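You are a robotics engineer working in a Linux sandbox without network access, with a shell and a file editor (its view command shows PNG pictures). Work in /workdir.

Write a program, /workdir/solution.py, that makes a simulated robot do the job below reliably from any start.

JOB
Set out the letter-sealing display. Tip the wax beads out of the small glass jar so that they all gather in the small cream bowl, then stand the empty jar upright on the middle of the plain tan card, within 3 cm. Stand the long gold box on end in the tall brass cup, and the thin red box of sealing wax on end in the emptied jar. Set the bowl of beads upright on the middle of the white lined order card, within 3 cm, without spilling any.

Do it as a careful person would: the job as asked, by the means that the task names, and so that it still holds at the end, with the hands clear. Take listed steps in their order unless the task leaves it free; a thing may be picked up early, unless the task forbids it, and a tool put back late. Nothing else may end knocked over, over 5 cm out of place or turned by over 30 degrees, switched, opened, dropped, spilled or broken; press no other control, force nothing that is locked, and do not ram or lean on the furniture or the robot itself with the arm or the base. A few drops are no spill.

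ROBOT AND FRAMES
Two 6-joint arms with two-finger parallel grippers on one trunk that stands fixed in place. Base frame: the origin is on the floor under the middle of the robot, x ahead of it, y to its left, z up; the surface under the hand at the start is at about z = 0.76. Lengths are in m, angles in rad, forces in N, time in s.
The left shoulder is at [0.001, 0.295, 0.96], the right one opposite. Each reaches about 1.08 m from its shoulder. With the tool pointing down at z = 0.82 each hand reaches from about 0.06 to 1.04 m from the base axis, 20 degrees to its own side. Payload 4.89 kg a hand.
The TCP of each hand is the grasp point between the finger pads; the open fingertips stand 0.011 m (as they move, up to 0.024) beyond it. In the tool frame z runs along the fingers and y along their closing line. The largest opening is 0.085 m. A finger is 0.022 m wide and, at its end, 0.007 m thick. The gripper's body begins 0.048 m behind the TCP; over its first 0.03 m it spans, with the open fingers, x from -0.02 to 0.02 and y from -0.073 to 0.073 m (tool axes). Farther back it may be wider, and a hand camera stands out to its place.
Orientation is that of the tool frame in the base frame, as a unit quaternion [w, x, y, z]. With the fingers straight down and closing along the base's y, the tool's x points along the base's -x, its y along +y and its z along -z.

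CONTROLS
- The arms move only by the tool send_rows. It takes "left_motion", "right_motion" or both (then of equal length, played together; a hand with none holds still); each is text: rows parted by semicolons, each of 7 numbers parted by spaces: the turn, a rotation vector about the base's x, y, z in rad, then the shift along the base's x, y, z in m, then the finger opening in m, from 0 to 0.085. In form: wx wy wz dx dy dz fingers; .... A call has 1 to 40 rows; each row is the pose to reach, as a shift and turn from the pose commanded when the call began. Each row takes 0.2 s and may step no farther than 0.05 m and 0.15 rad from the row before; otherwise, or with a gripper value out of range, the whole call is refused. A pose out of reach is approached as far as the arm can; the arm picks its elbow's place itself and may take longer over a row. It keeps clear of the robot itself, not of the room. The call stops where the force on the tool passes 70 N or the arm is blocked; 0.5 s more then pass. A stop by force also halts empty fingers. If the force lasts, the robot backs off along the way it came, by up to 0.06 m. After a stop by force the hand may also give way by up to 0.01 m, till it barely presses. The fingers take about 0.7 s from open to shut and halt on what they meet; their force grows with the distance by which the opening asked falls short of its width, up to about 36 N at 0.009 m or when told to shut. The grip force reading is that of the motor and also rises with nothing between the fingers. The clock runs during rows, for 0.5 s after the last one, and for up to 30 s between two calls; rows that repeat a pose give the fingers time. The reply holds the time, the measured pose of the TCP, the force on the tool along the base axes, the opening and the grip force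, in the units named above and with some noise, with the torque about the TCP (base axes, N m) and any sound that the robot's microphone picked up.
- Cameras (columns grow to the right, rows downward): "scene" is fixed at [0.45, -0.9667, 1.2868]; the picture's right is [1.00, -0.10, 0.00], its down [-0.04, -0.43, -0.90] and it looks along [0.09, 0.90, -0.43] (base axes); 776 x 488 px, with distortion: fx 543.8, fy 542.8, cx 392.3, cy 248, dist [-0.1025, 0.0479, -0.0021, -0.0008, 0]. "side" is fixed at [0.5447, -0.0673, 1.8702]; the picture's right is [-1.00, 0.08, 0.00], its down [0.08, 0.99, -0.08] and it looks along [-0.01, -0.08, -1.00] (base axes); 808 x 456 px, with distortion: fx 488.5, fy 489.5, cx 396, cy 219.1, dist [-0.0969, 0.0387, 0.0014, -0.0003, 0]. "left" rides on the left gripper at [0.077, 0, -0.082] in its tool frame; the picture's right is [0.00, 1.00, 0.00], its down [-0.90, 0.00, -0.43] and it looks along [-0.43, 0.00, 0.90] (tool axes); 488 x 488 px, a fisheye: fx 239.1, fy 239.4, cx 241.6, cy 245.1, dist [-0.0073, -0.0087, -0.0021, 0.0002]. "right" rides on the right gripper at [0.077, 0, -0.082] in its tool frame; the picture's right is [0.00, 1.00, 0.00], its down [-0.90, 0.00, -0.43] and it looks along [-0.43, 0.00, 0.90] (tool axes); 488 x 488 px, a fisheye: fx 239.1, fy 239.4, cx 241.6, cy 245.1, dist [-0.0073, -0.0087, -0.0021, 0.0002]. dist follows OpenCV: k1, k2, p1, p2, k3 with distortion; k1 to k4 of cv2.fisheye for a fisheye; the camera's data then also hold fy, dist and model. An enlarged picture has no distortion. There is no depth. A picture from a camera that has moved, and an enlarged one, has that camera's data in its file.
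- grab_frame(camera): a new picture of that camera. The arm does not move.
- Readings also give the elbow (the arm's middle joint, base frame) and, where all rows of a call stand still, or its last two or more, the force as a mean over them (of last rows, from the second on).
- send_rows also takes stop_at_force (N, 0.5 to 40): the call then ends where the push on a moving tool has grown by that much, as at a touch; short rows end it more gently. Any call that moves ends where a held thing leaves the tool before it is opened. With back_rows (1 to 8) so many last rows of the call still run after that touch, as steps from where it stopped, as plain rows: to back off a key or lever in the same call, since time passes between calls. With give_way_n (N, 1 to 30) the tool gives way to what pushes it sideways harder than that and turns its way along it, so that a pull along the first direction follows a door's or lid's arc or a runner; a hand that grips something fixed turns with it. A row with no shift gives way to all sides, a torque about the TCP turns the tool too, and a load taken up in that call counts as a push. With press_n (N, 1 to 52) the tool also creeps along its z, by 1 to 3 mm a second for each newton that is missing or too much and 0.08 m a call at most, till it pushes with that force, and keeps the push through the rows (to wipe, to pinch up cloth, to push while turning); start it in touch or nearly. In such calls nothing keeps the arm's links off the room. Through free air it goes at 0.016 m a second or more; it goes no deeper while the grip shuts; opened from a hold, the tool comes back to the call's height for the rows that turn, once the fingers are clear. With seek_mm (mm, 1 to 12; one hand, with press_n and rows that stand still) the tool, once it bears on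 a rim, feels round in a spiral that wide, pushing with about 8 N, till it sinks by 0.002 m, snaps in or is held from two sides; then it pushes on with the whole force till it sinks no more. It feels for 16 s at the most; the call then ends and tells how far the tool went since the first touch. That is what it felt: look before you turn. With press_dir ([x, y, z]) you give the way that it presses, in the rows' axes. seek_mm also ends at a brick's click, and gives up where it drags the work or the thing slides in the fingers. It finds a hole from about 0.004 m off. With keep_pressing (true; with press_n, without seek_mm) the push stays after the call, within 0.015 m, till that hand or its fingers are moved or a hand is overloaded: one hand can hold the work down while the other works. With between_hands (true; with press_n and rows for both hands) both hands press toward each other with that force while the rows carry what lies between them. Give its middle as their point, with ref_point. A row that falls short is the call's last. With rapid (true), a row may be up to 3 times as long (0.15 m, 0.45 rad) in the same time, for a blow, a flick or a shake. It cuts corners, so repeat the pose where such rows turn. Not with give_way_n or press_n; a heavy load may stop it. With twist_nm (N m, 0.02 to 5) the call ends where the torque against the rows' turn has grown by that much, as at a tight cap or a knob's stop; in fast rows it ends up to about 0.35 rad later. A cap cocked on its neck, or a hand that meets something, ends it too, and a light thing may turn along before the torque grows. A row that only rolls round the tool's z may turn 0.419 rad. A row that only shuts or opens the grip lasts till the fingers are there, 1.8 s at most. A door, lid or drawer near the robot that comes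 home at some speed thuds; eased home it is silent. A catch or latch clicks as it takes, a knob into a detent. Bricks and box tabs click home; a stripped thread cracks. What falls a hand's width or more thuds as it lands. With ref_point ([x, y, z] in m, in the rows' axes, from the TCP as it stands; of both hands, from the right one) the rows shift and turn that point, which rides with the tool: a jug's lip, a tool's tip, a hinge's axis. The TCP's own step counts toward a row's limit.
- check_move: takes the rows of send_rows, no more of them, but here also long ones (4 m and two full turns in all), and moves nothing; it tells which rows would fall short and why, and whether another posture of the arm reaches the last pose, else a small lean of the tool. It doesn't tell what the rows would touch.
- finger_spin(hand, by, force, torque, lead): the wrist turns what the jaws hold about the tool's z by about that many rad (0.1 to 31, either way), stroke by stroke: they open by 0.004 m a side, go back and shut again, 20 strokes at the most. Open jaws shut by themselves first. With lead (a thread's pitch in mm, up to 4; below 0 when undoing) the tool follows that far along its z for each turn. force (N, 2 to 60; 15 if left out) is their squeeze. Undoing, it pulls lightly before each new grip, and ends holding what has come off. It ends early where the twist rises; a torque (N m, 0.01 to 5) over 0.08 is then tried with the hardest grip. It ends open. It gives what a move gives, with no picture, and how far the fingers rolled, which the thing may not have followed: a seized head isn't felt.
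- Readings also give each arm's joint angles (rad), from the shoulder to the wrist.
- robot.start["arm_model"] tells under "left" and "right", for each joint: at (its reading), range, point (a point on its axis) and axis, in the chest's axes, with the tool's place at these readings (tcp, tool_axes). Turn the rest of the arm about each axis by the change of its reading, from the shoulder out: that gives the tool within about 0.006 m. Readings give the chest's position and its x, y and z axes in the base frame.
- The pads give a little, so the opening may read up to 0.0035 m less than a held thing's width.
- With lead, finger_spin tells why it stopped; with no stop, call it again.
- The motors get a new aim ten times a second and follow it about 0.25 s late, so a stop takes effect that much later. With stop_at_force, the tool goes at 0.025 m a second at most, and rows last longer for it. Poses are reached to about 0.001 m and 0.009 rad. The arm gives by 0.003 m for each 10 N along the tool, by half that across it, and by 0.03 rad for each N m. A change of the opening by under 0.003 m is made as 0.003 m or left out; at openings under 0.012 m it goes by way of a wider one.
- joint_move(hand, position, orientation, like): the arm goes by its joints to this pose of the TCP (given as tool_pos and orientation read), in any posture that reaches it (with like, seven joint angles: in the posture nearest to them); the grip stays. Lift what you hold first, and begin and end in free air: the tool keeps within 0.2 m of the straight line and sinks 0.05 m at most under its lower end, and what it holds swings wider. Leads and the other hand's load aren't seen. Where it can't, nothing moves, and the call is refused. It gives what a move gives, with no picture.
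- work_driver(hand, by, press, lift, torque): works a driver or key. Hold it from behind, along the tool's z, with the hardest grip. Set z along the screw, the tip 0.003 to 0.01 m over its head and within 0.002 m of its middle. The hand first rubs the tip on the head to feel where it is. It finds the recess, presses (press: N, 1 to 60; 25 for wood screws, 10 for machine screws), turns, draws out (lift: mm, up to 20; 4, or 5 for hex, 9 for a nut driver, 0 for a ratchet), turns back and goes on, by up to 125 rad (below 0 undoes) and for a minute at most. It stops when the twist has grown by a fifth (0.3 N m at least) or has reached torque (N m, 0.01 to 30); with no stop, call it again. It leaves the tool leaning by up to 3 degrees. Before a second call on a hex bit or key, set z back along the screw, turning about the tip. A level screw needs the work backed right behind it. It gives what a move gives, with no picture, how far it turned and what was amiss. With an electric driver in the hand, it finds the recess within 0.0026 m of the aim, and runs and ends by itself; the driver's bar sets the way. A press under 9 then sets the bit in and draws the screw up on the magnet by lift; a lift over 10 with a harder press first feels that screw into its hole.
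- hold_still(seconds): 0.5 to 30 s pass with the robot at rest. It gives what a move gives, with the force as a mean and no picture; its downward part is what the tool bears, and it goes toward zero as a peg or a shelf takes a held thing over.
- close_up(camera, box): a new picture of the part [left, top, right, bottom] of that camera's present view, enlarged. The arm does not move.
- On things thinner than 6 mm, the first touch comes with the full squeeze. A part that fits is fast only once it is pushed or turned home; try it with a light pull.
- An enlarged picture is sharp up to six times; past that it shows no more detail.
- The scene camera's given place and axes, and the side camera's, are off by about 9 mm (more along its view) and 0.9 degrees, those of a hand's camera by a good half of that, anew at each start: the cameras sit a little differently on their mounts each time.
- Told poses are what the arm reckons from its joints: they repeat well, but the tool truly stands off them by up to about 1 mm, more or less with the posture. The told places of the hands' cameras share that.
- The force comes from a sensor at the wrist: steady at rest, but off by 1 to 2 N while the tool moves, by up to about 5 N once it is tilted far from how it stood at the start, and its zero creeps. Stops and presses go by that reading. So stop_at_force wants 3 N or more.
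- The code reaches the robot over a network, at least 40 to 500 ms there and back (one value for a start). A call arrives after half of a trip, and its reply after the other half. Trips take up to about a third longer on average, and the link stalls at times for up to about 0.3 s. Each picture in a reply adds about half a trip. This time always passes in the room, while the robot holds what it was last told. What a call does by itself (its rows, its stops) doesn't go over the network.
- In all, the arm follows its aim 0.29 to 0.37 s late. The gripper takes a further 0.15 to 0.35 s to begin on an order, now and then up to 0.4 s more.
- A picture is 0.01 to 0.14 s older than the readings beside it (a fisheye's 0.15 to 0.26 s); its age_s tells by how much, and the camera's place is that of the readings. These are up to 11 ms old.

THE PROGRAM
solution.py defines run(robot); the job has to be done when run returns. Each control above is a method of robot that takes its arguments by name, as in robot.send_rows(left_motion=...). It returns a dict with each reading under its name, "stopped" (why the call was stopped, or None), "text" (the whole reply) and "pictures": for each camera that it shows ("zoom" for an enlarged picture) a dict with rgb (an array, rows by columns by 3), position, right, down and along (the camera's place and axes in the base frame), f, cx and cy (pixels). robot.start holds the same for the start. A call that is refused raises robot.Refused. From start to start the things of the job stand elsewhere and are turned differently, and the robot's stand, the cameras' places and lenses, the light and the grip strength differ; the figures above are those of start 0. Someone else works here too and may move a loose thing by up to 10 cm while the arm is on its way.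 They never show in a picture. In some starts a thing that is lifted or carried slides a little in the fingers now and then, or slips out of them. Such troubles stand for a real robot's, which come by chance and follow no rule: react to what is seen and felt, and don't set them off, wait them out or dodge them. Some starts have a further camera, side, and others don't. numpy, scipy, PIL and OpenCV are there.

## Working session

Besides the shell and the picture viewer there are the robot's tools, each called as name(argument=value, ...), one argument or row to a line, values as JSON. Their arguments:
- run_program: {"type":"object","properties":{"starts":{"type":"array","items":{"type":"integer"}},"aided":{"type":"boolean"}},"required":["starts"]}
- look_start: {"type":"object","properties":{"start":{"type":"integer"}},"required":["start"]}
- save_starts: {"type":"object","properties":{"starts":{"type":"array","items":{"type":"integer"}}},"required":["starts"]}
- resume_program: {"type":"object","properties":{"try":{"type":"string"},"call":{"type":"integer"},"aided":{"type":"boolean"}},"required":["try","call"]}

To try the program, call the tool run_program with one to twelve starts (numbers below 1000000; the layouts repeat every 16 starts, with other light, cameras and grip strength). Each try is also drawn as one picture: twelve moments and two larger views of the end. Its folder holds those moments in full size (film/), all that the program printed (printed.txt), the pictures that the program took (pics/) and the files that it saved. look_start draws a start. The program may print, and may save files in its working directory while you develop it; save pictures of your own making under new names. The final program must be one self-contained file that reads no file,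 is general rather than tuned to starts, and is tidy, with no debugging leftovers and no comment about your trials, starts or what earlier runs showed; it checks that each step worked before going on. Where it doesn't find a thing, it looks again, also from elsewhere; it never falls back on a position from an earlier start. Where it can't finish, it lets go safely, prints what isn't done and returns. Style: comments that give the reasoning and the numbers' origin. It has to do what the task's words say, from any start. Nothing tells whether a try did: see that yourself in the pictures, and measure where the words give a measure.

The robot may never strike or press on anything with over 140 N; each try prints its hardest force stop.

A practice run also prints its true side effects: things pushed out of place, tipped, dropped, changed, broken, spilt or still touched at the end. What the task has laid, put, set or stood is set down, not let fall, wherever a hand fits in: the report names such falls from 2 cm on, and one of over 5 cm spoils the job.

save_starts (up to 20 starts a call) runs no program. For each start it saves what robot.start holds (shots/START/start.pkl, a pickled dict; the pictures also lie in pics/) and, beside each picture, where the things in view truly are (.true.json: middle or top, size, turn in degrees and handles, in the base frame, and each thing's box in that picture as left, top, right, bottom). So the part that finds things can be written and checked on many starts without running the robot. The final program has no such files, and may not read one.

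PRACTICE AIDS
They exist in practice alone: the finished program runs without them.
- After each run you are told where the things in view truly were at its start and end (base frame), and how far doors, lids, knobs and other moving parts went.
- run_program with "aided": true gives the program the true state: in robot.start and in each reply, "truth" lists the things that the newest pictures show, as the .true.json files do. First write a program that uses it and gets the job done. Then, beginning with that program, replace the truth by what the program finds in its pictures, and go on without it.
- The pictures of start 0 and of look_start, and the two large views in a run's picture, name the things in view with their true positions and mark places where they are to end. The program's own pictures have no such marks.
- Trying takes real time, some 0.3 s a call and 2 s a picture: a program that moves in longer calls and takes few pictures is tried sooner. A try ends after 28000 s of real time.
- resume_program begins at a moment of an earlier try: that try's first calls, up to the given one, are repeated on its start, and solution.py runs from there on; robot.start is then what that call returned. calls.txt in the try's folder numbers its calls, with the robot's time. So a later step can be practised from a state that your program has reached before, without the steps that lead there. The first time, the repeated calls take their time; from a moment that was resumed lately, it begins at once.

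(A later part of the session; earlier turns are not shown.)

```bash
cd /workdir && ls && wc -l dev/*.py && cat dev/p0_head.py dev/p2_view.py
```

```text
build.py
cal_test.py
camlib.py
dev
dev_v1
ds.py
lv.py
lv2.py
m1.py
m2.py
m3.py
mont.py
pics
runs
shots
solution.py
start0
t1.py
t10.py
t11.py
t12.py
t13.py
t14.py
t15.py
t2.py
t3.py
t4.py
t5.py
t6.py
t7.py
t8.py
t9.py
truth.py
v
   37 dev/base0.py
   55 dev/dbg.py
   19 dev/e1.py
   30 dev/e2.py
   20 dev/e3.py
   45 dev/p0_head.py
  157 dev/p1_arm.py
  240 dev/p2_view.py
  365 dev/p3_find.py
  207 dev/p4_plan.py
  504 dev/p5_job.py
 1679 total
from itertools import combinations, product

import numpy as np
import cv2
from scipy.optimize import least_squares
from scipy.spatial.transform import Rotation

TABLE = 0.76
UP = np.array([0.0, 0.0, 1.0])
OPEN = 0.085
rad = np.radians
norm = np.linalg.norm


class Trouble(Exception):
    """A step did not work out; the message says what was seen or felt."""


def turn(vector):
    return Rotation.from_rotvec(vector).as_matrix()


def turn_of(matrix):
    return Rotation.from_matrix(matrix).as_rotvec()


def cross(a, b):
    """For single vectors; many times quicker than numpy's."""
    return np.array([a[1] * b[2] - a[2] * b[1], a[2] * b[0] - a[0] * b[2], a[0] * b[1] - a[1] * b[0]])


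def level(heading):
    return np.array([np.cos(heading), np.sin(heading), 0.0])


def wrap(angle):
    return (angle + np.pi) % (2 * np.pi) - np.pi


def leaning(heading, lean, camera_up):
    """Tool axes with a level closing line and fingers `lean` off plumb, toward `heading`."""
    z = np.sin(lean) * level(heading) - np.cos(lean) * UP
    y = level(heading + np.pi / 2) * (-1 if camera_up else 1)
    return np.column_stack([cross(y, z), y, z])


# ---------------------------------------------------------------- the hand's shape

def tip_reach(opening):
    """How far the fingertips stand beyond the TCP: they swing on a 57.5 mm link (11 to 24 mm)."""
    return np.sqrt(0.0575 ** 2 - (opening / 2 - 0.0055) ** 2) - 0.033


def hand_balls(opening):
    """The gripper as balls (x, y, z, radius) in the tool frame, from its stated sizes and pictures."""
    tip, half = tip_reach(opening), opening / 2
    pad = [(x, 0.0035, s, 0.0035) for x in (-0.0075, 0, 0.0075) for s in np.arange(0.0035, 0.035, 0.007)]
    # From 6.5 mm above the tip a bracket, 7 mm thick, backs the pad; it ends in the pins of the linkage.
    bracket = [(x, 0.0105, s, 0.0035) for x in (-0.0035, 0.0035) for s in np.arange(0.01, 0.04, 0.007)]
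    pins = [(x, y, s, 0.006) for x in (-0.008, 0, 0.008) for y, s in ((0.007, 0.045), (0.016, 0.048), (0.025, 0.051))]
    side = [(x, half + y, tip - s, radius) for x, y, s, radius in pad + bracket + pins]
    side += [(0, half / 2 + 0.038, -0.052, 0.015), (0, half / 2 + 0.012, -0.05, 0.018), (0, 0.048, -0.08, 0.021)]
    middle = [(0, 0, -0.082, 0.03), (0, 0, -0.118, 0.04), (0, 0, -0.155, 0.04), (0, 0, -0.195, 0.045),
              (-0.04, 0, -0.103, 0.024), (0.08, 0, -0.102, 0.022)]
    return np.array(side + [(x, -y, z, r) for x, y, z, r in side] + middle)


def placed(balls, p, R):
    return np.column_stack([balls[:, :3] @ R.T + p, balls[:, 3]])


NO_BALLS = np.zeros((0, 4))


# ---------------------------------------------------------------- pictures

def camera_pose(picture):
    u, _, vt = np.linalg.svd(np.column_stack([picture["right"], picture["down"], picture["along"]]))
    return np.array(picture["position"], float), u @ vt


class View:
    """One picture of a hand's camera: a fisheye picture, or a close-up, which has no distortion."""

    def __init__(self, picture, camera_in_tool, mount, opening):
        self.rgb = picture["rgb"].astype(np.float32)
        self.told = camera_pose(picture)
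        self.tool_axes = self.told[1] @ camera_in_tool[1].T
        self.tool_at = self.told[0] - self.tool_axes @ camera_in_tool[0]
        self.focal = np.array([picture["f"], picture.get("fy", picture["f"])])
        self.middle = np.array([picture["cx"], picture["cy"]])
        self.bend = picture.get("dist")
        self.hand = hand_balls(opening)[:-1]
        self.set_mount(mount)
        self.mask()

    def set_mount(self, mount):
        """Correct the told pose by a turn and a shift in the camera's own axes."""
        self.R = self.told[1] @ turn(mount[:3])
        self.eye = self.told[0] + self.told[1] @ mount[3:]

    def mask(self, load=None):
        """Mark the pixels that show the room: not the lens's rim, the gripper or a load in it."""
        rows, columns = self.rgb.shape[:2]
        grid = np.dstack(np.meshgrid(np.arange(0.5, columns, 2), np.arange(0.5, rows, 2)))
        hiding = np.vstack([self.hand, load.balls(0.008, 0.003) if load else NO_BALLS])
        balls = placed(hiding, self.tool_at - self.eye, self.tool_axes)
        edge = np.sqrt(np.maximum(norm(balls[:, :3], axis=1) ** 2 - (balls[:, 3] + 0.002) ** 2, 0))
        free = np.all(self.own_ray(grid) @ (balls[:, :3] @ self.R).T < edge, axis=-1)
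        if self.bend is not None:
            free &= norm(grid - [columns / 2, rows / 2], axis=-1) < 0.485 * columns
        self.free = cv2.resize(free.astype(np.float32), (columns, rows), interpolation=cv2.INTER_NEAREST)

    def stretch(self, angle):
        if self.bend is None:
            return np.tan(angle) / angle
        a2, k = angle * angle, self.bend
        return 1 + a2 * (k[0] + a2 * (k[1] + a2 * (k[2] + a2 * k[3])))

    def pixel(self, points):
        q = (points - self.eye) @ self.R
        out = np.hypot(q[..., 0], q[..., 1]) + 1e-12
        angle = np.minimum(np.arctan2(out, q[..., 2]), 1.5)
        return q[..., :2] * (angle * self.stretch(angle) / out)[..., None] * self.focal + self.middle

    def own_ray(self, pixels):
        m = (np.asarray(pixels, float) - self.middle) / self.focal
        out = np.hypot(m[..., 0], m[..., 1]) + 1e-12
        angle = np.arctan(out)
        for _ in range(0 if self.bend is None else 6):
            angle = out / self.stretch(angle)
        return np.concatenate([m * (np.sin(angle) / out)[..., None], np.cos(angle)[..., None]], -1)

    def at_pixels(self, pixels, blur=0.0):
        """Colours at a 2-d array of pixel places, and whether each shows the room."""
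        image = cv2.GaussianBlur(self.rgb, (0, 0), blur) if blur > 0.3 else self.rgb
        u, v = (np.ascontiguousarray(pixels[..., k], np.float32) for k in (0, 1))
        return cv2.remap(image, u, v, cv2.INTER_LINEAR), cv2.remap(self.free, u, v, cv2.INTER_LINEAR) > 0.99

    def colours(self, points):
        return self.at_pixels(self.pixel(points))

    def plan(self, grid, z):
        """The picture redrawn from straight above, true to scale for whatever lies at height z."""
        coarse = np.dstack([grid.coarse, np.full(grid.coarse.shape[:2], z)])
        pixels = cv2.resize(self.pixel(coarse).astype(np.float32), grid.shape[::-1])
        rgb, free = self.at_pixels(pixels, 0.4 * grid.cell * self.focal[0] / max(self.eye[2] - z, 0.08))
        free[:3], free[-3:], free[:, :3], free[:, -3:] = False, False, False, False
        return rgb, free


class Grid:
    """Square cells on the table; rows run along x, columns along y."""

    def __init__(self, low, high, cell):
        self.cell = cell
        blocks = np.ceil((np.array(high) - low) / (4 * cell)).astype(int)
        self.shape = tuple(4 * blocks)
        lay = lambda n, size: np.dstack(np.meshgrid(*[low[k] + (np.arange(n[k]) + 0.5) * size for k in (0, 1)],
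                                                    indexing="ij"))
        self.xy, self.coarse = lay(self.shape, cell), lay(blocks, 4 * cell)

    def distance(self, place):
        return np.hypot(self.xy[..., 0] - place[0], self.xy[..., 1] - place[1]).astype(np.float32)


def calibrate(views):
    """Find how a hand's camera really sits: rays to the same mark in two pictures have to meet."""
    sift, marks, pairs = cv2.SIFT_create(contrastThreshold=0.015), [], []
    for view in views:
        room = cv2.erode(view.free, np.ones((21, 21))).astype(np.uint8)
        keys, looks = sift.detectAndCompute(view.rgb.mean(2).astype(np.uint8), room)
        if len(keys) < 10:
            raise Trouble("a hand's camera shows nothing to go by")
        # OpenCV's SIFT reports places a quarter pixel too far right and down.
        marks.append((view.own_ray(np.array([k.pt for k in keys]) - 0.25), np.sqrt(looks / looks.sum(1)[:, None])))
    for i, j in combinations(range(len(views)), 2):
        alike = marks[i][1] @ marks[j][1].T
        best = alike.argmax(1)
        gaps = 1 + np.partition(-alike, 1, axis=1)[:, :2]
        good = (alike.argmax(0)[best] == np.arange(len(best))) & (gaps[:, 0] < 0.72 * gaps[:, 1])
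        pairs += [(i, j, *marks[i][0][k], *marks[j][0][best[k]]) for k in np.nonzero(good)[0]]
    pairs = np.array(pairs)
    first, second = pairs[:, :2].T.astype(int)

    def misses(mount):
        for view in views:
            view.set_mount(mount)
        axes, eyes = np.array([v.R for v in views]), np.array([v.eye for v in views])
        a = np.einsum("nij,nj->ni", axes[first], pairs[:, 2:5])
        b = np.einsum("nij,nj->ni", axes[second], pairs[:, 5:8])
        base, n = eyes[second] - eyes[first], np.cross(a, b)
        size = norm(n, axis=1) + 1e-9
        along_a, along_b = ((np.cross(base, ray) * n).sum(1) / size ** 2 for ray in (b, a))
        return (base * n).sum(1) / size / np.hypot(along_a, along_b), eyes[first, 2] + along_a * a[:, 2]

    # A match is good to about half a pixel (0.002 rad); mounts are off by up to about 0.02 rad and 0.02 m.
    mount = np.zeros(6)
    for limit in (0.06, 0.015, 0.006, 0.004):
        miss, height = misses(mount)
        kept = (abs(miss) < limit) & (abs(height - TABLE - 0.1) < 0.15)
        if kept.sum() < 100:
            raise Trouble("too few marks to calibrate a hand's camera")
        mount = least_squares(lambda m: np.concatenate([misses(m)[0][kept] / 0.002, m / 0.03]), mount,
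                              loss="soft_l1", f_scale=limit / 0.008, x_scale=0.01).x
    for view in views:
        view.set_mount(mount)
        view.mask()
    return mount


def outside(across, along):
    """Signed distance to a corner, from the signed distances to its two faces."""
    return np.hypot(np.maximum(across, 0), np.maximum(along, 0)) + np.minimum(np.maximum(across, along), 0)


class Relief:
    """What stands on the table besides the job's things: each cell at the height where all views agree."""

    grid = Grid((0.16, -0.56), (1.12, 0.56), 0.0025)
    heights = np.arange(TABLE, TABLE + 0.18, 0.005)

    def __init__(self, views, things):
        self.layer, self.sure = self.sweep(views)
        self.leave_out(things)

    def leave_out(self, things):
        """Take these things out of the relief: they are known better by their outlines, and they move."""
        layer, sure = self.layer, self.sure
        points = np.dstack([self.grid.xy, self.heights[layer]])
        for thing in things:
            around, over = thing.beside(points), points[..., 2] - thing.top[2]
            if thing.kind.round:
                sure &= (around > 0.012) | ((around > 0) & (over > 0.02))
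            elif thing.kind.height > 0.005:
                sure &= (around > 0.008) | ((around > -0.003) & (over > 0.008))
        # Chance matches are single cells, or specks of under a square centimetre that stand all alone.
        shifts = list(product(range(-3, 4), repeat=2))
        sure = sure & (sum(np.roll(sure, s, (0, 1)) & (abs(np.roll(layer, s, (0, 1)) - layer) <= 1) for s in shifts) >= 7)
        sure &= cv2.boxFilter(sure.astype(np.float32), -1, (25, 25), normalize=False) >= 24
        way_to = lambda cells: cv2.distanceTransform((~cells).astype(np.uint8), cv2.DIST_L2, 5).clip(0, 200)
        solid = [sure & (layer >= k) for k in range(len(self.heights))]
        # The matching window draws every outline at least 3 mm too fat.
        self.flat = np.dstack([way_to(cells) - way_to(~cells) for cells in solid]) * self.grid.cell + 0.003

    def cells(self, places):
        index = np.rint((places - self.grid.xy[0, 0]) / self.grid.cell).astype(int)
        return tuple(np.clip(index[..., k], 0, self.grid.shape[k] - 1) for k in (0, 1))

    def sweep(self, views):
        """For each cell the index of its best height, and whether something is sure to be there."""
        grid, heights = self.grid, self.heights
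        mean = lambda image: cv2.blur(image, (5, 5))
        near = [grid.distance(view.eye) < 0.33 for view in views]
        agree = []
        for z in heights:
            total, squares, count = (np.zeros(grid.shape, np.float32) for _ in range(3))
            for view, close in zip(views, near):
                rgb, free = view.plan(grid, z)
                seen = close & (cv2.erode(free.astype(np.uint8), np.ones((7, 7))) > 0)
                grey = np.sqrt(0.5 * (rgb[..., 0] + rgb[..., 1]))
                detail = grey - mean(grey)
                detail *= seen / np.sqrt(np.abs(mean(detail * detail)) + 0.15 ** 2)
                total, squares, count = total + detail, squares + detail * detail, count + seen
            # Mean correlation over all pairs of views; few views agree by chance, so they count for less.
            agree.append((total * total - squares) / (count * (count - 1) + 10))
        scores = np.array([mean(layer) for layer in agree])
        layer, best = scores.argmax(0), scores.max(0)
        # Near the cameras the views overlap less and chance matches are more common.
        least = np.interp(heights[layer], (TABLE + 0.11, TABLE + 0.17), (0.23, 0.36))
        sure = (best > least) & (np.take_along_axis(np.array(agree), layer[None], 0)[0] > least) & (layer >= 2)
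        # A ghost is made of edges that lie elsewhere: along its lines of sight there is a better match.
        points = np.column_stack([grid.xy[sure], heights[layer[sure]]])
        votes, voters = 0, 0
        for view, close in zip(views, near):
            along = (heights - view.eye[2]) / (points[:, 2:] - view.eye[2])
            rows, columns = self.cells(view.eye[:2] + along[..., None] * (points[:, None, :2] - view.eye[:2]))
            rival = scores[np.arange(len(heights)), rows, columns].max(1)
            voter = close[sure] & view.colours(points[None])[1][0]
            votes, voters = votes + (voter & (rival < best[sure] + 0.03)), voters + voter
        sure[sure] = (votes >= 3) & (2 * votes > voters)
        return layer, sure

    def gap(self, points):
        return outside(self.flat[self.cells(points[..., :2])], points[..., 2:] - self.heights).min(-1)
```

```bash
cd /workdir && cat dev/p3_find.py
```

```text
# ---------------------------------------------------------------- finding things

class Kind:
    """What a thing looks like from above: the outline of its top, that top's height and its colour.

    size is (radius,) for a rim or (length, width) for a flat top. A thin rim shows as a bright line,
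    any other outline as the edge of a bright or a dark patch. tint holds the least red level and the ranges
    of green/red and of blue/green, wide enough for the cameras' casts.
    """

    def __init__(self, name, size, height, tint, edge="bright", inked=False):
        self.name, self.size, self.height, self.tint, self.inked = name, size, height, tint, inked
        self.thin, self.sign = edge == "line", -1 if edge == "dark" else 1
        self.round = len(size) == 1
        if self.round:
            self.normals = np.array([level(a) for a in np.linspace(0, 2 * np.pi, 96, endpoint=False)])
            self.outline = size[0] * self.normals
            self.sides = np.arange(96) // 24
        else:
            rows = []
            for side in range(4):
                out, along = level(side * np.pi / 2), level((side + 1) * np.pi / 2)
                half = size[1 - side % 2] / 2 - 0.002
                rows += [(*(out * size[side % 2] / 2 + along * s), *out, side)
                         for s in np.linspace(-half, half, int(8 + 2 * half / 0.005))]
            self.outline, self.normals, self.sides = np.split(np.array(rows), [3, 6], axis=1)
            self.sides = self.sides.ravel()
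        # A vessel's colour is read near its rim, clear of what it may hold.
        shares = (0.78, 0.84, 0.9) if self.round else (0.15, 0.3, 0.45, 0.6, 0.72)
        self.inside = np.array([self.outline * share for share in shares])

    def tinted(self, rgb):
        """0 to 1: how well each colour suits this thing."""
        least, green, blue = self.tint
        r, g, b = (rgb[..., k] + 1 for k in range(3))
        within = lambda x, span: np.clip(1 - np.maximum(span[0] - x, x - span[1]) / 0.07, 0, 1)
        return np.clip((r - 0.7 * least) / (0.3 * least), 0, 1) * within(g / r, green) * within(b / g, blue)


GOLD, RED = (110, (0.67, 0.88), (0.42, 0.63)), (70, (0.2, 0.5), (0.55, 1.05))
JAR = Kind("glass jar", (0.0305,), 0.085, (1, (0.0, 1.1), (0.6, 1.15)), edge="line")
BOWL = Kind("cream bowl", (0.0555,), 0.049, (120, (0.76, 1.02), (0.68, 0.98)))
CUP = Kind("brass cup", (0.0426,), 0.099, (25, (0.42, 0.68), (0.0, 0.42)), edge="line")
TAN_CARD = Kind("tan card", (0.127, 0.076), 0.001, (150, (0.74, 1.0), (0.64, 0.87)))
ORDER_CARD = Kind("order card", (0.148, 0.105), 0.001, (170, (0.88, 1.1), (0.9, 1.08)), inked=True)
# A box may lie on either of its long faces.
GOLD_BOX = [Kind("gold box", (0.1, 0.038), 0.031, GOLD), Kind("gold box", (0.1, 0.031), 0.038, GOLD)]
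RED_BOX = [Kind("red box", (0.108, 0.014), 0.046, RED), Kind("red box", (0.108, 0.046), 0.014, RED)]
# What shows of a box that stands in its vessel.
ENDS = {"gold box": Kind("gold box", (0.038, 0.031), 0.104, (80, (0.6, 0.88), (0.38, 0.65))),
        "red box": Kind("red box", (0.046, 0.014), 0.112, (50, (0.3, 0.68), (0.55, 1.05)), edge="dark")}


class Thing:
    """A kind at a pose: `top` is the middle of its outline, `axes` are its length, width and up."""

    def __init__(self, kind, top, axes=np.eye(3)):
        self.kind, self.top, self.axes = kind, np.array(top, float), axes

    def world(self, points):
        return points @ self.axes.T + self.top

    def moved(self, shift, spin=np.zeros(3)):
        return Thing(self.kind, self.top + shift, turn(spin) @ self.axes)

    def carried(self, p, R):
        """From the tool frame to the base frame, with the tool at (p, R)."""
        return Thing(self.kind, R @ self.top + p, R @ self.axes)

    def in_hand(self, p, R):
        return self.carried(-R.T @ p, R.T)

    def apart(self, other):
        """The most that a point of the outline lies off the other one's, whichever way round."""
        gaps = norm(self.world(self.kind.outline)[:, None] - other.world(other.kind.outline), axis=-1)
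        ends = abs(self.axes[:, 0] @ other.axes[:, 1]) * self.kind.size[0] / 2
        coarse = gaps.min(1).max() - 0.003
        return max(norm(self.top - other.top), coarse, 0 if self.kind.round else ends)

    def tool_pose(self, load):
        """Where the tool has to be for its load to lie here."""
        R = self.axes @ load.axes.T
        return self.top - R @ load.top, R

    def balls(self, spacing, radius):
        """Balls on its outside, at most `spacing` apart."""
        kind = self.kind
        span = lambda size: np.linspace(-size / 2, size / 2, int(size / spacing) + 2)
        depths = span(kind.height) + kind.height / 2
        if kind.round:
            ring = kind.outline[::max(1, int(spacing * 15 / kind.size[0]))]
            # The bowl is close to a half ball, the other vessels are cylinders.
            shares = np.sqrt(1 - (depths / 0.056) ** 2) if kind is BOWL else np.ones(len(depths))
            points = np.vstack([ring * share - depth * UP for depth, share in zip(depths, shares)])
        else:
            points = np.stack(np.meshgrid(span(kind.size[0]), span(kind.size[1]), -depths), -1).reshape(-1, 3)
        return np.column_stack([self.world(points), np.full(len(points), radius)])

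    def beside(self, points):
        """How far points lie outside its outline, seen along its up axis."""
        own = abs((points - self.top) @ self.axes)
        if self.kind.round:
            return np.hypot(own[..., 0], own[..., 1]) - self.kind.size[0]
        return outside(own[..., 0] - self.kind.size[0] / 2, own[..., 1] - self.kind.size[1] / 2)

    def gap(self, points):
        half = self.kind.height / 2
        return outside(self.beside(points), abs((points - self.top) @ self.axes[:, 2] + half) - half)


def brightness(rgb):
    """Red and green tell all these things from the table; the root evens out bright and dim light."""
    return np.sqrt(0.6 * rgb[..., 0] + 0.4 * rgb[..., 1] + 4)


def edge_fields(kind, grey):
    """Unit-size edge directions, and the weights with which an outline of given normals reads them."""
    grey = cv2.GaussianBlur(grey, (0, 0), 0.8)
    slope = lambda image, axis: np.gradient(image, axis=axis)
    gx, gy = slope(grey, 0), slope(grey, 1)
    if kind.thin:
        fields = -np.dstack([slope(gx, 0), np.sqrt(2, dtype=np.float32) * slope(gx, 1), slope(gy, 1)])
        return fields / np.sqrt((fields ** 2).sum(2, keepdims=True) + 0.1 ** 2)
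    fields = -kind.sign * np.dstack([gx, gy])
    return fields / np.sqrt((fields ** 2).sum(2, keepdims=True) + 0.3 ** 2)


def candidates(kind, views, grid, count):
    """The places where a kind's outline and colour best match the views, all redrawn at its height."""
    z = TABLE + kind.height
    total, weight = 0, 0
    for view in views:
        rgb, free = view.plan(grid, z)
        # A view counts less the more it looks from the side, where a thing's flanks blur its outline.
        share = cv2.erode(free.astype(np.float32), np.ones((5, 5))) / (
            1 + (grid.distance(view.eye) / (0.7 * float(view.eye[2] - z))) ** 4)
        total = total + np.dstack([edge_fields(kind, brightness(rgb)), kind.tinted(rgb)]) * share[..., None]
        weight = weight + share
    layers = cv2.split((total / (weight + 0.03)[..., None]).astype(np.float32))
    reach = int(norm(kind.outline, axis=1).max() / grid.cell) + 2

    def summed(layer, points, values):
        kernel = np.zeros((2 * reach + 1,) * 2, np.float32)
        np.add.at(kernel, tuple(np.rint(points[:, :2] / grid.cell).astype(int).T + reach), values / len(points))
        return cv2.filter2D(layer, -1, kernel, borderType=cv2.BORDER_CONSTANT)

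    best, yaws = np.full(grid.shape, -9.0), np.zeros(grid.shape)
    for yaw in [0.0] if kind.round else rad(np.arange(0, 180, 4)):
        R = turn(yaw * UP)
        nx, ny = (kind.normals @ R.T).T[:2]
        reads = [nx * nx, np.sqrt(2) * nx * ny, ny * ny] if kind.thin else [nx, ny]
        score = sum(summed(layer, kind.outline @ R.T, read) for layer, read in zip(layers, reads))
        score += 0.4 * summed(layers[-1], kind.inside.reshape(-1, 3) @ R.T, 1.0)
        yaws[score > best], best = yaw, np.maximum(score, best)
    found = []
    for _ in range(count):
        cell = np.unravel_index(best.argmax(), grid.shape)
        found.append(Thing(kind, [*grid.xy[cell], z], turn(yaws[cell] * UP)))
        best[grid.distance(grid.xy[cell]) < 0.015] = -9
    return found


def edges(thing, view, reach):
    """Search across the outline for its edge: its pixels and normals, and where it is in view and clear."""
    kind, step = thing.kind, 0.00025
    points, normals = thing.world(kind.outline), kind.normals @ thing.axes.T
    width = max(norm(thing.top - view.eye) / view.focal[0], 0.0005)
    gap = int(round((max(1.5 * width, 0.002 if kind is CUP else 0.003) if kind.thin else 1.3 * width) / step))
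    count = int(reach / step)
    offsets = np.arange(-count - gap, count + gap + 1) * step
    rgb, free = view.colours(points[:, None] + offsets[:, None] * normals[:, None])
    rgb = cv2.GaussianBlur(np.dstack([brightness(rgb), np.sqrt(rgb + 4)]), (0, 0), sigmaX=0.5 * width / step, sigmaY=0.5)
    inner, here, outer = rgb[:, :-2 * gap], rgb[:, gap:-gap], rgb[:, 2 * gap:]
    if kind.thin:
        answer = (here - 0.5 * (inner + outer) - 0.25 * abs(inner - outer))[..., 0]
    else:
        # Against glare or white paper the step goes the other way, or is one of colour; it counts for half.
        answer = np.maximum(kind.sign * (inner - outer)[..., 0], 0.5 * abs(inner - outer).max(-1))
    offsets = offsets[gap:-gap]
    pick = (answer * (1 - 0.4 * (offsets / reach) ** 2)).argmax(1)
    peak = answer[np.arange(len(points)), pick]
    # The middle of the peak, to less than a step.
    near = np.clip(answer - 0.7 * peak[:, None], 1e-9, None) * (abs(offsets - offsets[pick, None]) < 0.0015)
    spots = points + ((near @ offsets) / near.sum(1))[:, None] * normals
    pixels = view.pixel(spots)
    tangent = view.pixel(spots + 0.001 * np.cross(thing.axes[:, 2], normals)) - pixels
    across = tangent[:, ::-1] * [1, -1] / norm(tangent, axis=1, keepdims=True)
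    seen = free.all(1)
    return pixels, across, seen, seen & (peak > (0.15 if kind.thin else 0.5))


# A freedom is a shift and a turn, of the size by which a fit may well be off at its start.
ON_TABLE = np.diag([0.004, 0.004, 0, 0, 0, 0.07])[[0, 1, 5]]
SURE, CERTAIN = 0.6, 0.87


def fit(thing, view, freedoms=ON_TABLE, reaches=(0.005, 0.0025, 0.002)):
    """Pull the outline onto the edges in a view; also tells which points are in view, and which on an edge."""
    kind, x = thing.kind, np.zeros(len(freedoms))
    metres = norm(thing.top - view.eye) / view.focal[0]
    at = lambda x: thing.moved(*np.split(x @ freedoms, 2))
    for reach in reaches:
        pixels, across, seen, sharp = edges(at(x), view, reach)
        misses = lambda x: ((view.pixel(at(x).world(kind.outline)) - pixels) * across).sum(1) * metres
        slopes = np.column_stack([misses(x + 0.1 * unit) - misses(x) for unit in np.eye(len(x))]) / 0.1
        for _ in range(5):
            # Edges share their errors with their neighbours, so each counts as good to only 2 mm.
            weights = sharp / (1 + (4 * misses(x) / reach) ** 2) / 0.002 ** 2
            x = x - np.linalg.solve(slopes.T * weights @ slopes + np.eye(len(x)), slopes.T * weights @ misses(x) + x)
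    # Bright things bloom by about a pixel; the bowl is hand-made and a millimetre out of round.
    return at(x), seen, sharp & (abs(misses(x)) < 0.0008 + 0.6 * metres + (0.001 if kind is BOWL else 0))


def rated(thing, view):
    """A candidate, fitted to a view and scored from 0 to 1.

    The score is the share of the outline that lies on an edge, with extra weight on its worst quarter,
    lowered where the colours in and around it are wrong.
    """
    kind = thing.kind
    thing, seen, hit = fit(thing, view)
    quarters = [kind.sides == k for k in range(4) if seen[kind.sides == k].sum() >= 4]
    shares = [hit[quarter].sum() / seen[quarter].sum() for quarter in quarters]
    inside, free = view.colours(thing.world(kind.inside))
    if len(shares) < 3 or free.sum() < 20:
        return 0.0, thing
    score = (0.6 * np.mean(shares) + 0.4 * min(shares)) * (0.7 + 0.1 * (len(shares) - 1))
    score *= min(1.0, 0.4 + seen.mean()) * (0.2 + 0.8 * min(1.0, kind.tinted(inside)[free].mean() / 0.6))
    if not kind.thin:
        # Where the same colour goes on beyond the outline, this is part of something larger.
        beyond = view.colours(thing.world(kind.outline + 0.005 * kind.normals)[None])[0][0]
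        alike = norm(beyond / np.median(inside[free], axis=0).clip(20) - 1, axis=1) < 0.35
        score *= 1 - 0.8 * max(0.0, (alike & seen).sum() / seen.sum() - 0.1)
    return score * (inked(thing, view) if kind.inked else 1.0), thing


def track(thing, view):
    """The thing, if a view bears out that it is still where it was; part of its outline is enough for that."""
    fitted, seen, hit = fit(thing, view)
    #DBG
    track.last = (seen.mean(), hit.sum() / max(seen.sum(), 1), fitted.apart(thing))
    #END
    if seen.mean() > 0.3 and hit.sum() > 0.7 * seen.sum() and fitted.apart(thing) < 0.007:
        return fitted
    return None


def inked(thing, view):
    """1 for a card with rules and writing on it, 0.3 for a blank one."""
    half = np.array(thing.kind.size) / 2 - 0.008
    x, y = np.meshgrid(*[np.arange(-h, h, 0.001) for h in half])
    rgb, free = view.colours(thing.world(np.dstack([x, y, 0 * x])))
    grey = cv2.GaussianBlur(rgb.mean(2), (0, 0), 1.0)
    paper = cv2.morphologyEx(grey, cv2.MORPH_CLOSE, np.ones((11, 11)))
    marks = (grey < 0.95 * paper) & (cv2.erode(free.astype(np.uint8), np.ones((15, 15))) > 0)
    return 0.3 + 0.7 * min(1.0, marks.mean() / 0.01)


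def beads(vessel, view):
    """The share of a vessel's floor that red beads cover; one bead is about 2 % of the jar's."""
    x, y = np.meshgrid(*[np.arange(-0.026, 0.0265, 0.001)] * 2)
    rgb, free = view.colours(np.dstack([x, y, 0 * x]) + [*vessel.top[:2], TABLE + 0.008])
    return np.mean((rgb[..., 1] < 0.55 * rgb[..., 0])[free & (np.hypot(x, y) < 0.026)].tolist() or 0)


def find(kinds, views, near=None, within=0.15):
    """(score, thing) of the best match, on the whole table or near a place."""
    grid = Grid((0.12, -0.62), (1.16, 0.56), 0.002) if near is None else \
        Grid(near[:2] - within - 0.08, near[:2] + within + 0.08, 0.002)
    found = [(0.0, None)]
    for kind in kinds:
        for thing in candidates(kind, views, grid, 4):
            if near is None or norm(thing.top[:2] - near[:2]) < within:
                showing = [v for v in views if v.colours(thing.world(kind.outline)[None])[1].mean() > 0.4]
                showing.sort(key=lambda v: norm(v.eye[:2] - thing.top[:2]))
                found += [rated(thing, view) for view in showing[:3]]
    #DBG
    find.all = sorted(found[1:], key=lambda match: -match[0])
    #END
    return max(found, key=lambda match: match[0])


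# ---------------------------------------------------------------- how a load lies in the fingers

def stripe(box, view, panel):
    """Measure a held box's upper face in a view: on the red box, the panel inside the gold border.

    The view is redrawn on the plane of `box`, in which the face, about `panel` wide, need no longer lie.
    Returns the places along that plane where the face comes out of the fingers and where it ends, and
    its widths there; None if no such stripe shows.
    """
    length, width = box.kind.size
    cell, half = width / 140, 105
    along, across = np.arange(-length / 2, length / 2 + 0.025, 0.0004), np.arange(-half, half + 1) * cell
    x, y = np.meshgrid(along, across, indexing="ij")
    rgb, free = view.colours(box.world(np.dstack([x, y, 0 * x])))
    first = np.nonzero(~free[:, 25:-25].all(1) & (along < 0.02))[0].max(initial=0) + 1
    along, rows = along[first:], np.arange(len(along) - first)
    gap = max(2, int(round(1.2 * norm(box.top - view.eye) / view.focal[0] / cell)))
    root = cv2.GaussianBlur(np.sqrt(rgb[first:] + 4), (0, 0), sigmaX=gap / 3, sigmaY=1)
    step = norm(np.roll(root, gap, 1) - np.roll(root, -gap, 1), axis=-1)
    # Sheen changes the colour smoothly, so the face's sides are the first sharp steps out from its middle.
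    sides = np.array([step[:, half::-1], step[:, half:]])
    crossed = np.maximum.accumulate(np.pad(sides, ((0, 0), (0, 0), (2 * gap + 1, 0))), axis=2)[..., :half + 1]
    edge = sides / (sides + 1.5) / (1 + (crossed / 2.5) ** 2)
    # Try all pairs of straight sides: the face may be from a third farther off to a fifth nearer.
    ends = np.array(list(product(*[np.arange(least, 1.25, 0.012) for least in (0.68, 0.5)])))
    scale = ends[:, :1] + (ends[:, 1:] - ends[:, :1]) * rows / rows[-1]
    signs, foot, best = np.array([-1, 1])[:, None, None], (view.eye - box.top) @ box.axes[:, 1], -np.inf
    for offset in np.linspace(-0.002, 0.002, 11):
        tried = np.rint((scale * panel / 2 + signs * (offset + foot * (1 - scale))) / cell).astype(int).clip(0, half)
        left, right = edge[0, rows, tried[0]], edge[1, rows, tried[1]]
        runs = np.cumsum(left + right + np.minimum(left, right) - 0.7, axis=1)
        if runs.max() > best:
            k = runs.max(1).argmax()
            best, run, columns = runs.max(), runs[k], tried[:, k]
    # It ends where the sides end and the colour down the middle jumps; a border makes two jumps in 2 mm.
    middle = np.median(root[:, half - 25:half + 26], axis=1)
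    jump = np.pad(norm(middle[4:] - middle[:-4], axis=1), 2)
    last = np.argmax(run + 30 * jump ** 2 / (jump ** 2 + 1))
    if last < 30 or run[last] < 0.1 * last:
        return None
    last += np.argmax(jump[last - 9:last + 3] > 0.4 * jump[last]) - 9
    last += np.argmax(np.diff(jump[last:], append=0) < 0)
    # The sides to less than a cell, and the straight lines through them.
    window = (columns[..., None] + np.arange(-gap - 1, gap + 2)).clip(0, half)[:, :last - 5]
    peaks = np.take_along_axis(sides[:, :last - 5], window, 2)
    near = np.clip(peaks - 0.6 * peaks.max(2, keepdims=True), 1e-9, None)
    places = (near * window).sum(2) / near.sum(2)
    trust = np.take_along_axis(edge[:, :last - 5], np.rint(places[..., None]).astype(int), 2)[..., 0]
    miss, widths = places - columns[:, :last - 5], 0
    for side in (0, 1):
        for _ in range(4):
            line = np.polyfit(rows[:last - 5], places[side], 1, w=trust[side] / (1 + (miss[side] / 1.5) ** 2) + 1e-6)
            miss[side] = places[side] - np.polyval(line, rows[:last - 5])
        widths = widths + cell * np.polyval(line, [0, last])
    #DBG
    stripe.last = (rgb[first:], last, run[last] / last, [(-places[0] * cell, trust[0]), (places[1] * cell, trust[1])], across)
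    #END
    return along[[0, last]], widths


def from_stripe(box, view, places, widths, panel):
    """Where a box lies that shows as this stripe: each end is as much farther off as it looks too narrow."""
    near, far = (view.eye + (box.world(np.array([place, 0, 0])) - view.eye) * panel / width
                 for place, width in zip(places, widths))
    side = box.axes[:, 1]
    length = far - near - ((far - near) @ side) * side
    length /= norm(length)
    top = far - (box.kind.size[0] - box.kind.size[1] + panel) / 2 * length
    return Thing(box.kind, top - ((top - box.top) @ side) * side, np.column_stack([length, side, cross(length, side)]))



def settled(jar, view):
    """The held jar as a view shows it. It can only have slid and turned between the pads, most likely down."""
    x, y, z = view.tool_axes.T
    freedoms = np.array([(*0.004 * x, 0, 0, 0), (*0.004 * z, 0, 0, 0), (0, 0, 0, *0.04 * y)])
    fits = [fit(jar.moved(-drop * UP), view, freedoms) for drop in (0, 0.007, 0.014, 0.021)]
    fitted, seen, hit = max(fits, key=lambda found: found[2].sum() - 300 * norm(found[0].top - jar.top))
    #DBG
    settled.last = hit.sum() / max(seen.sum(), 1)
    #END
    return fitted if hit.sum() > max(30, 0.6 * seen.sum()) else jar
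```

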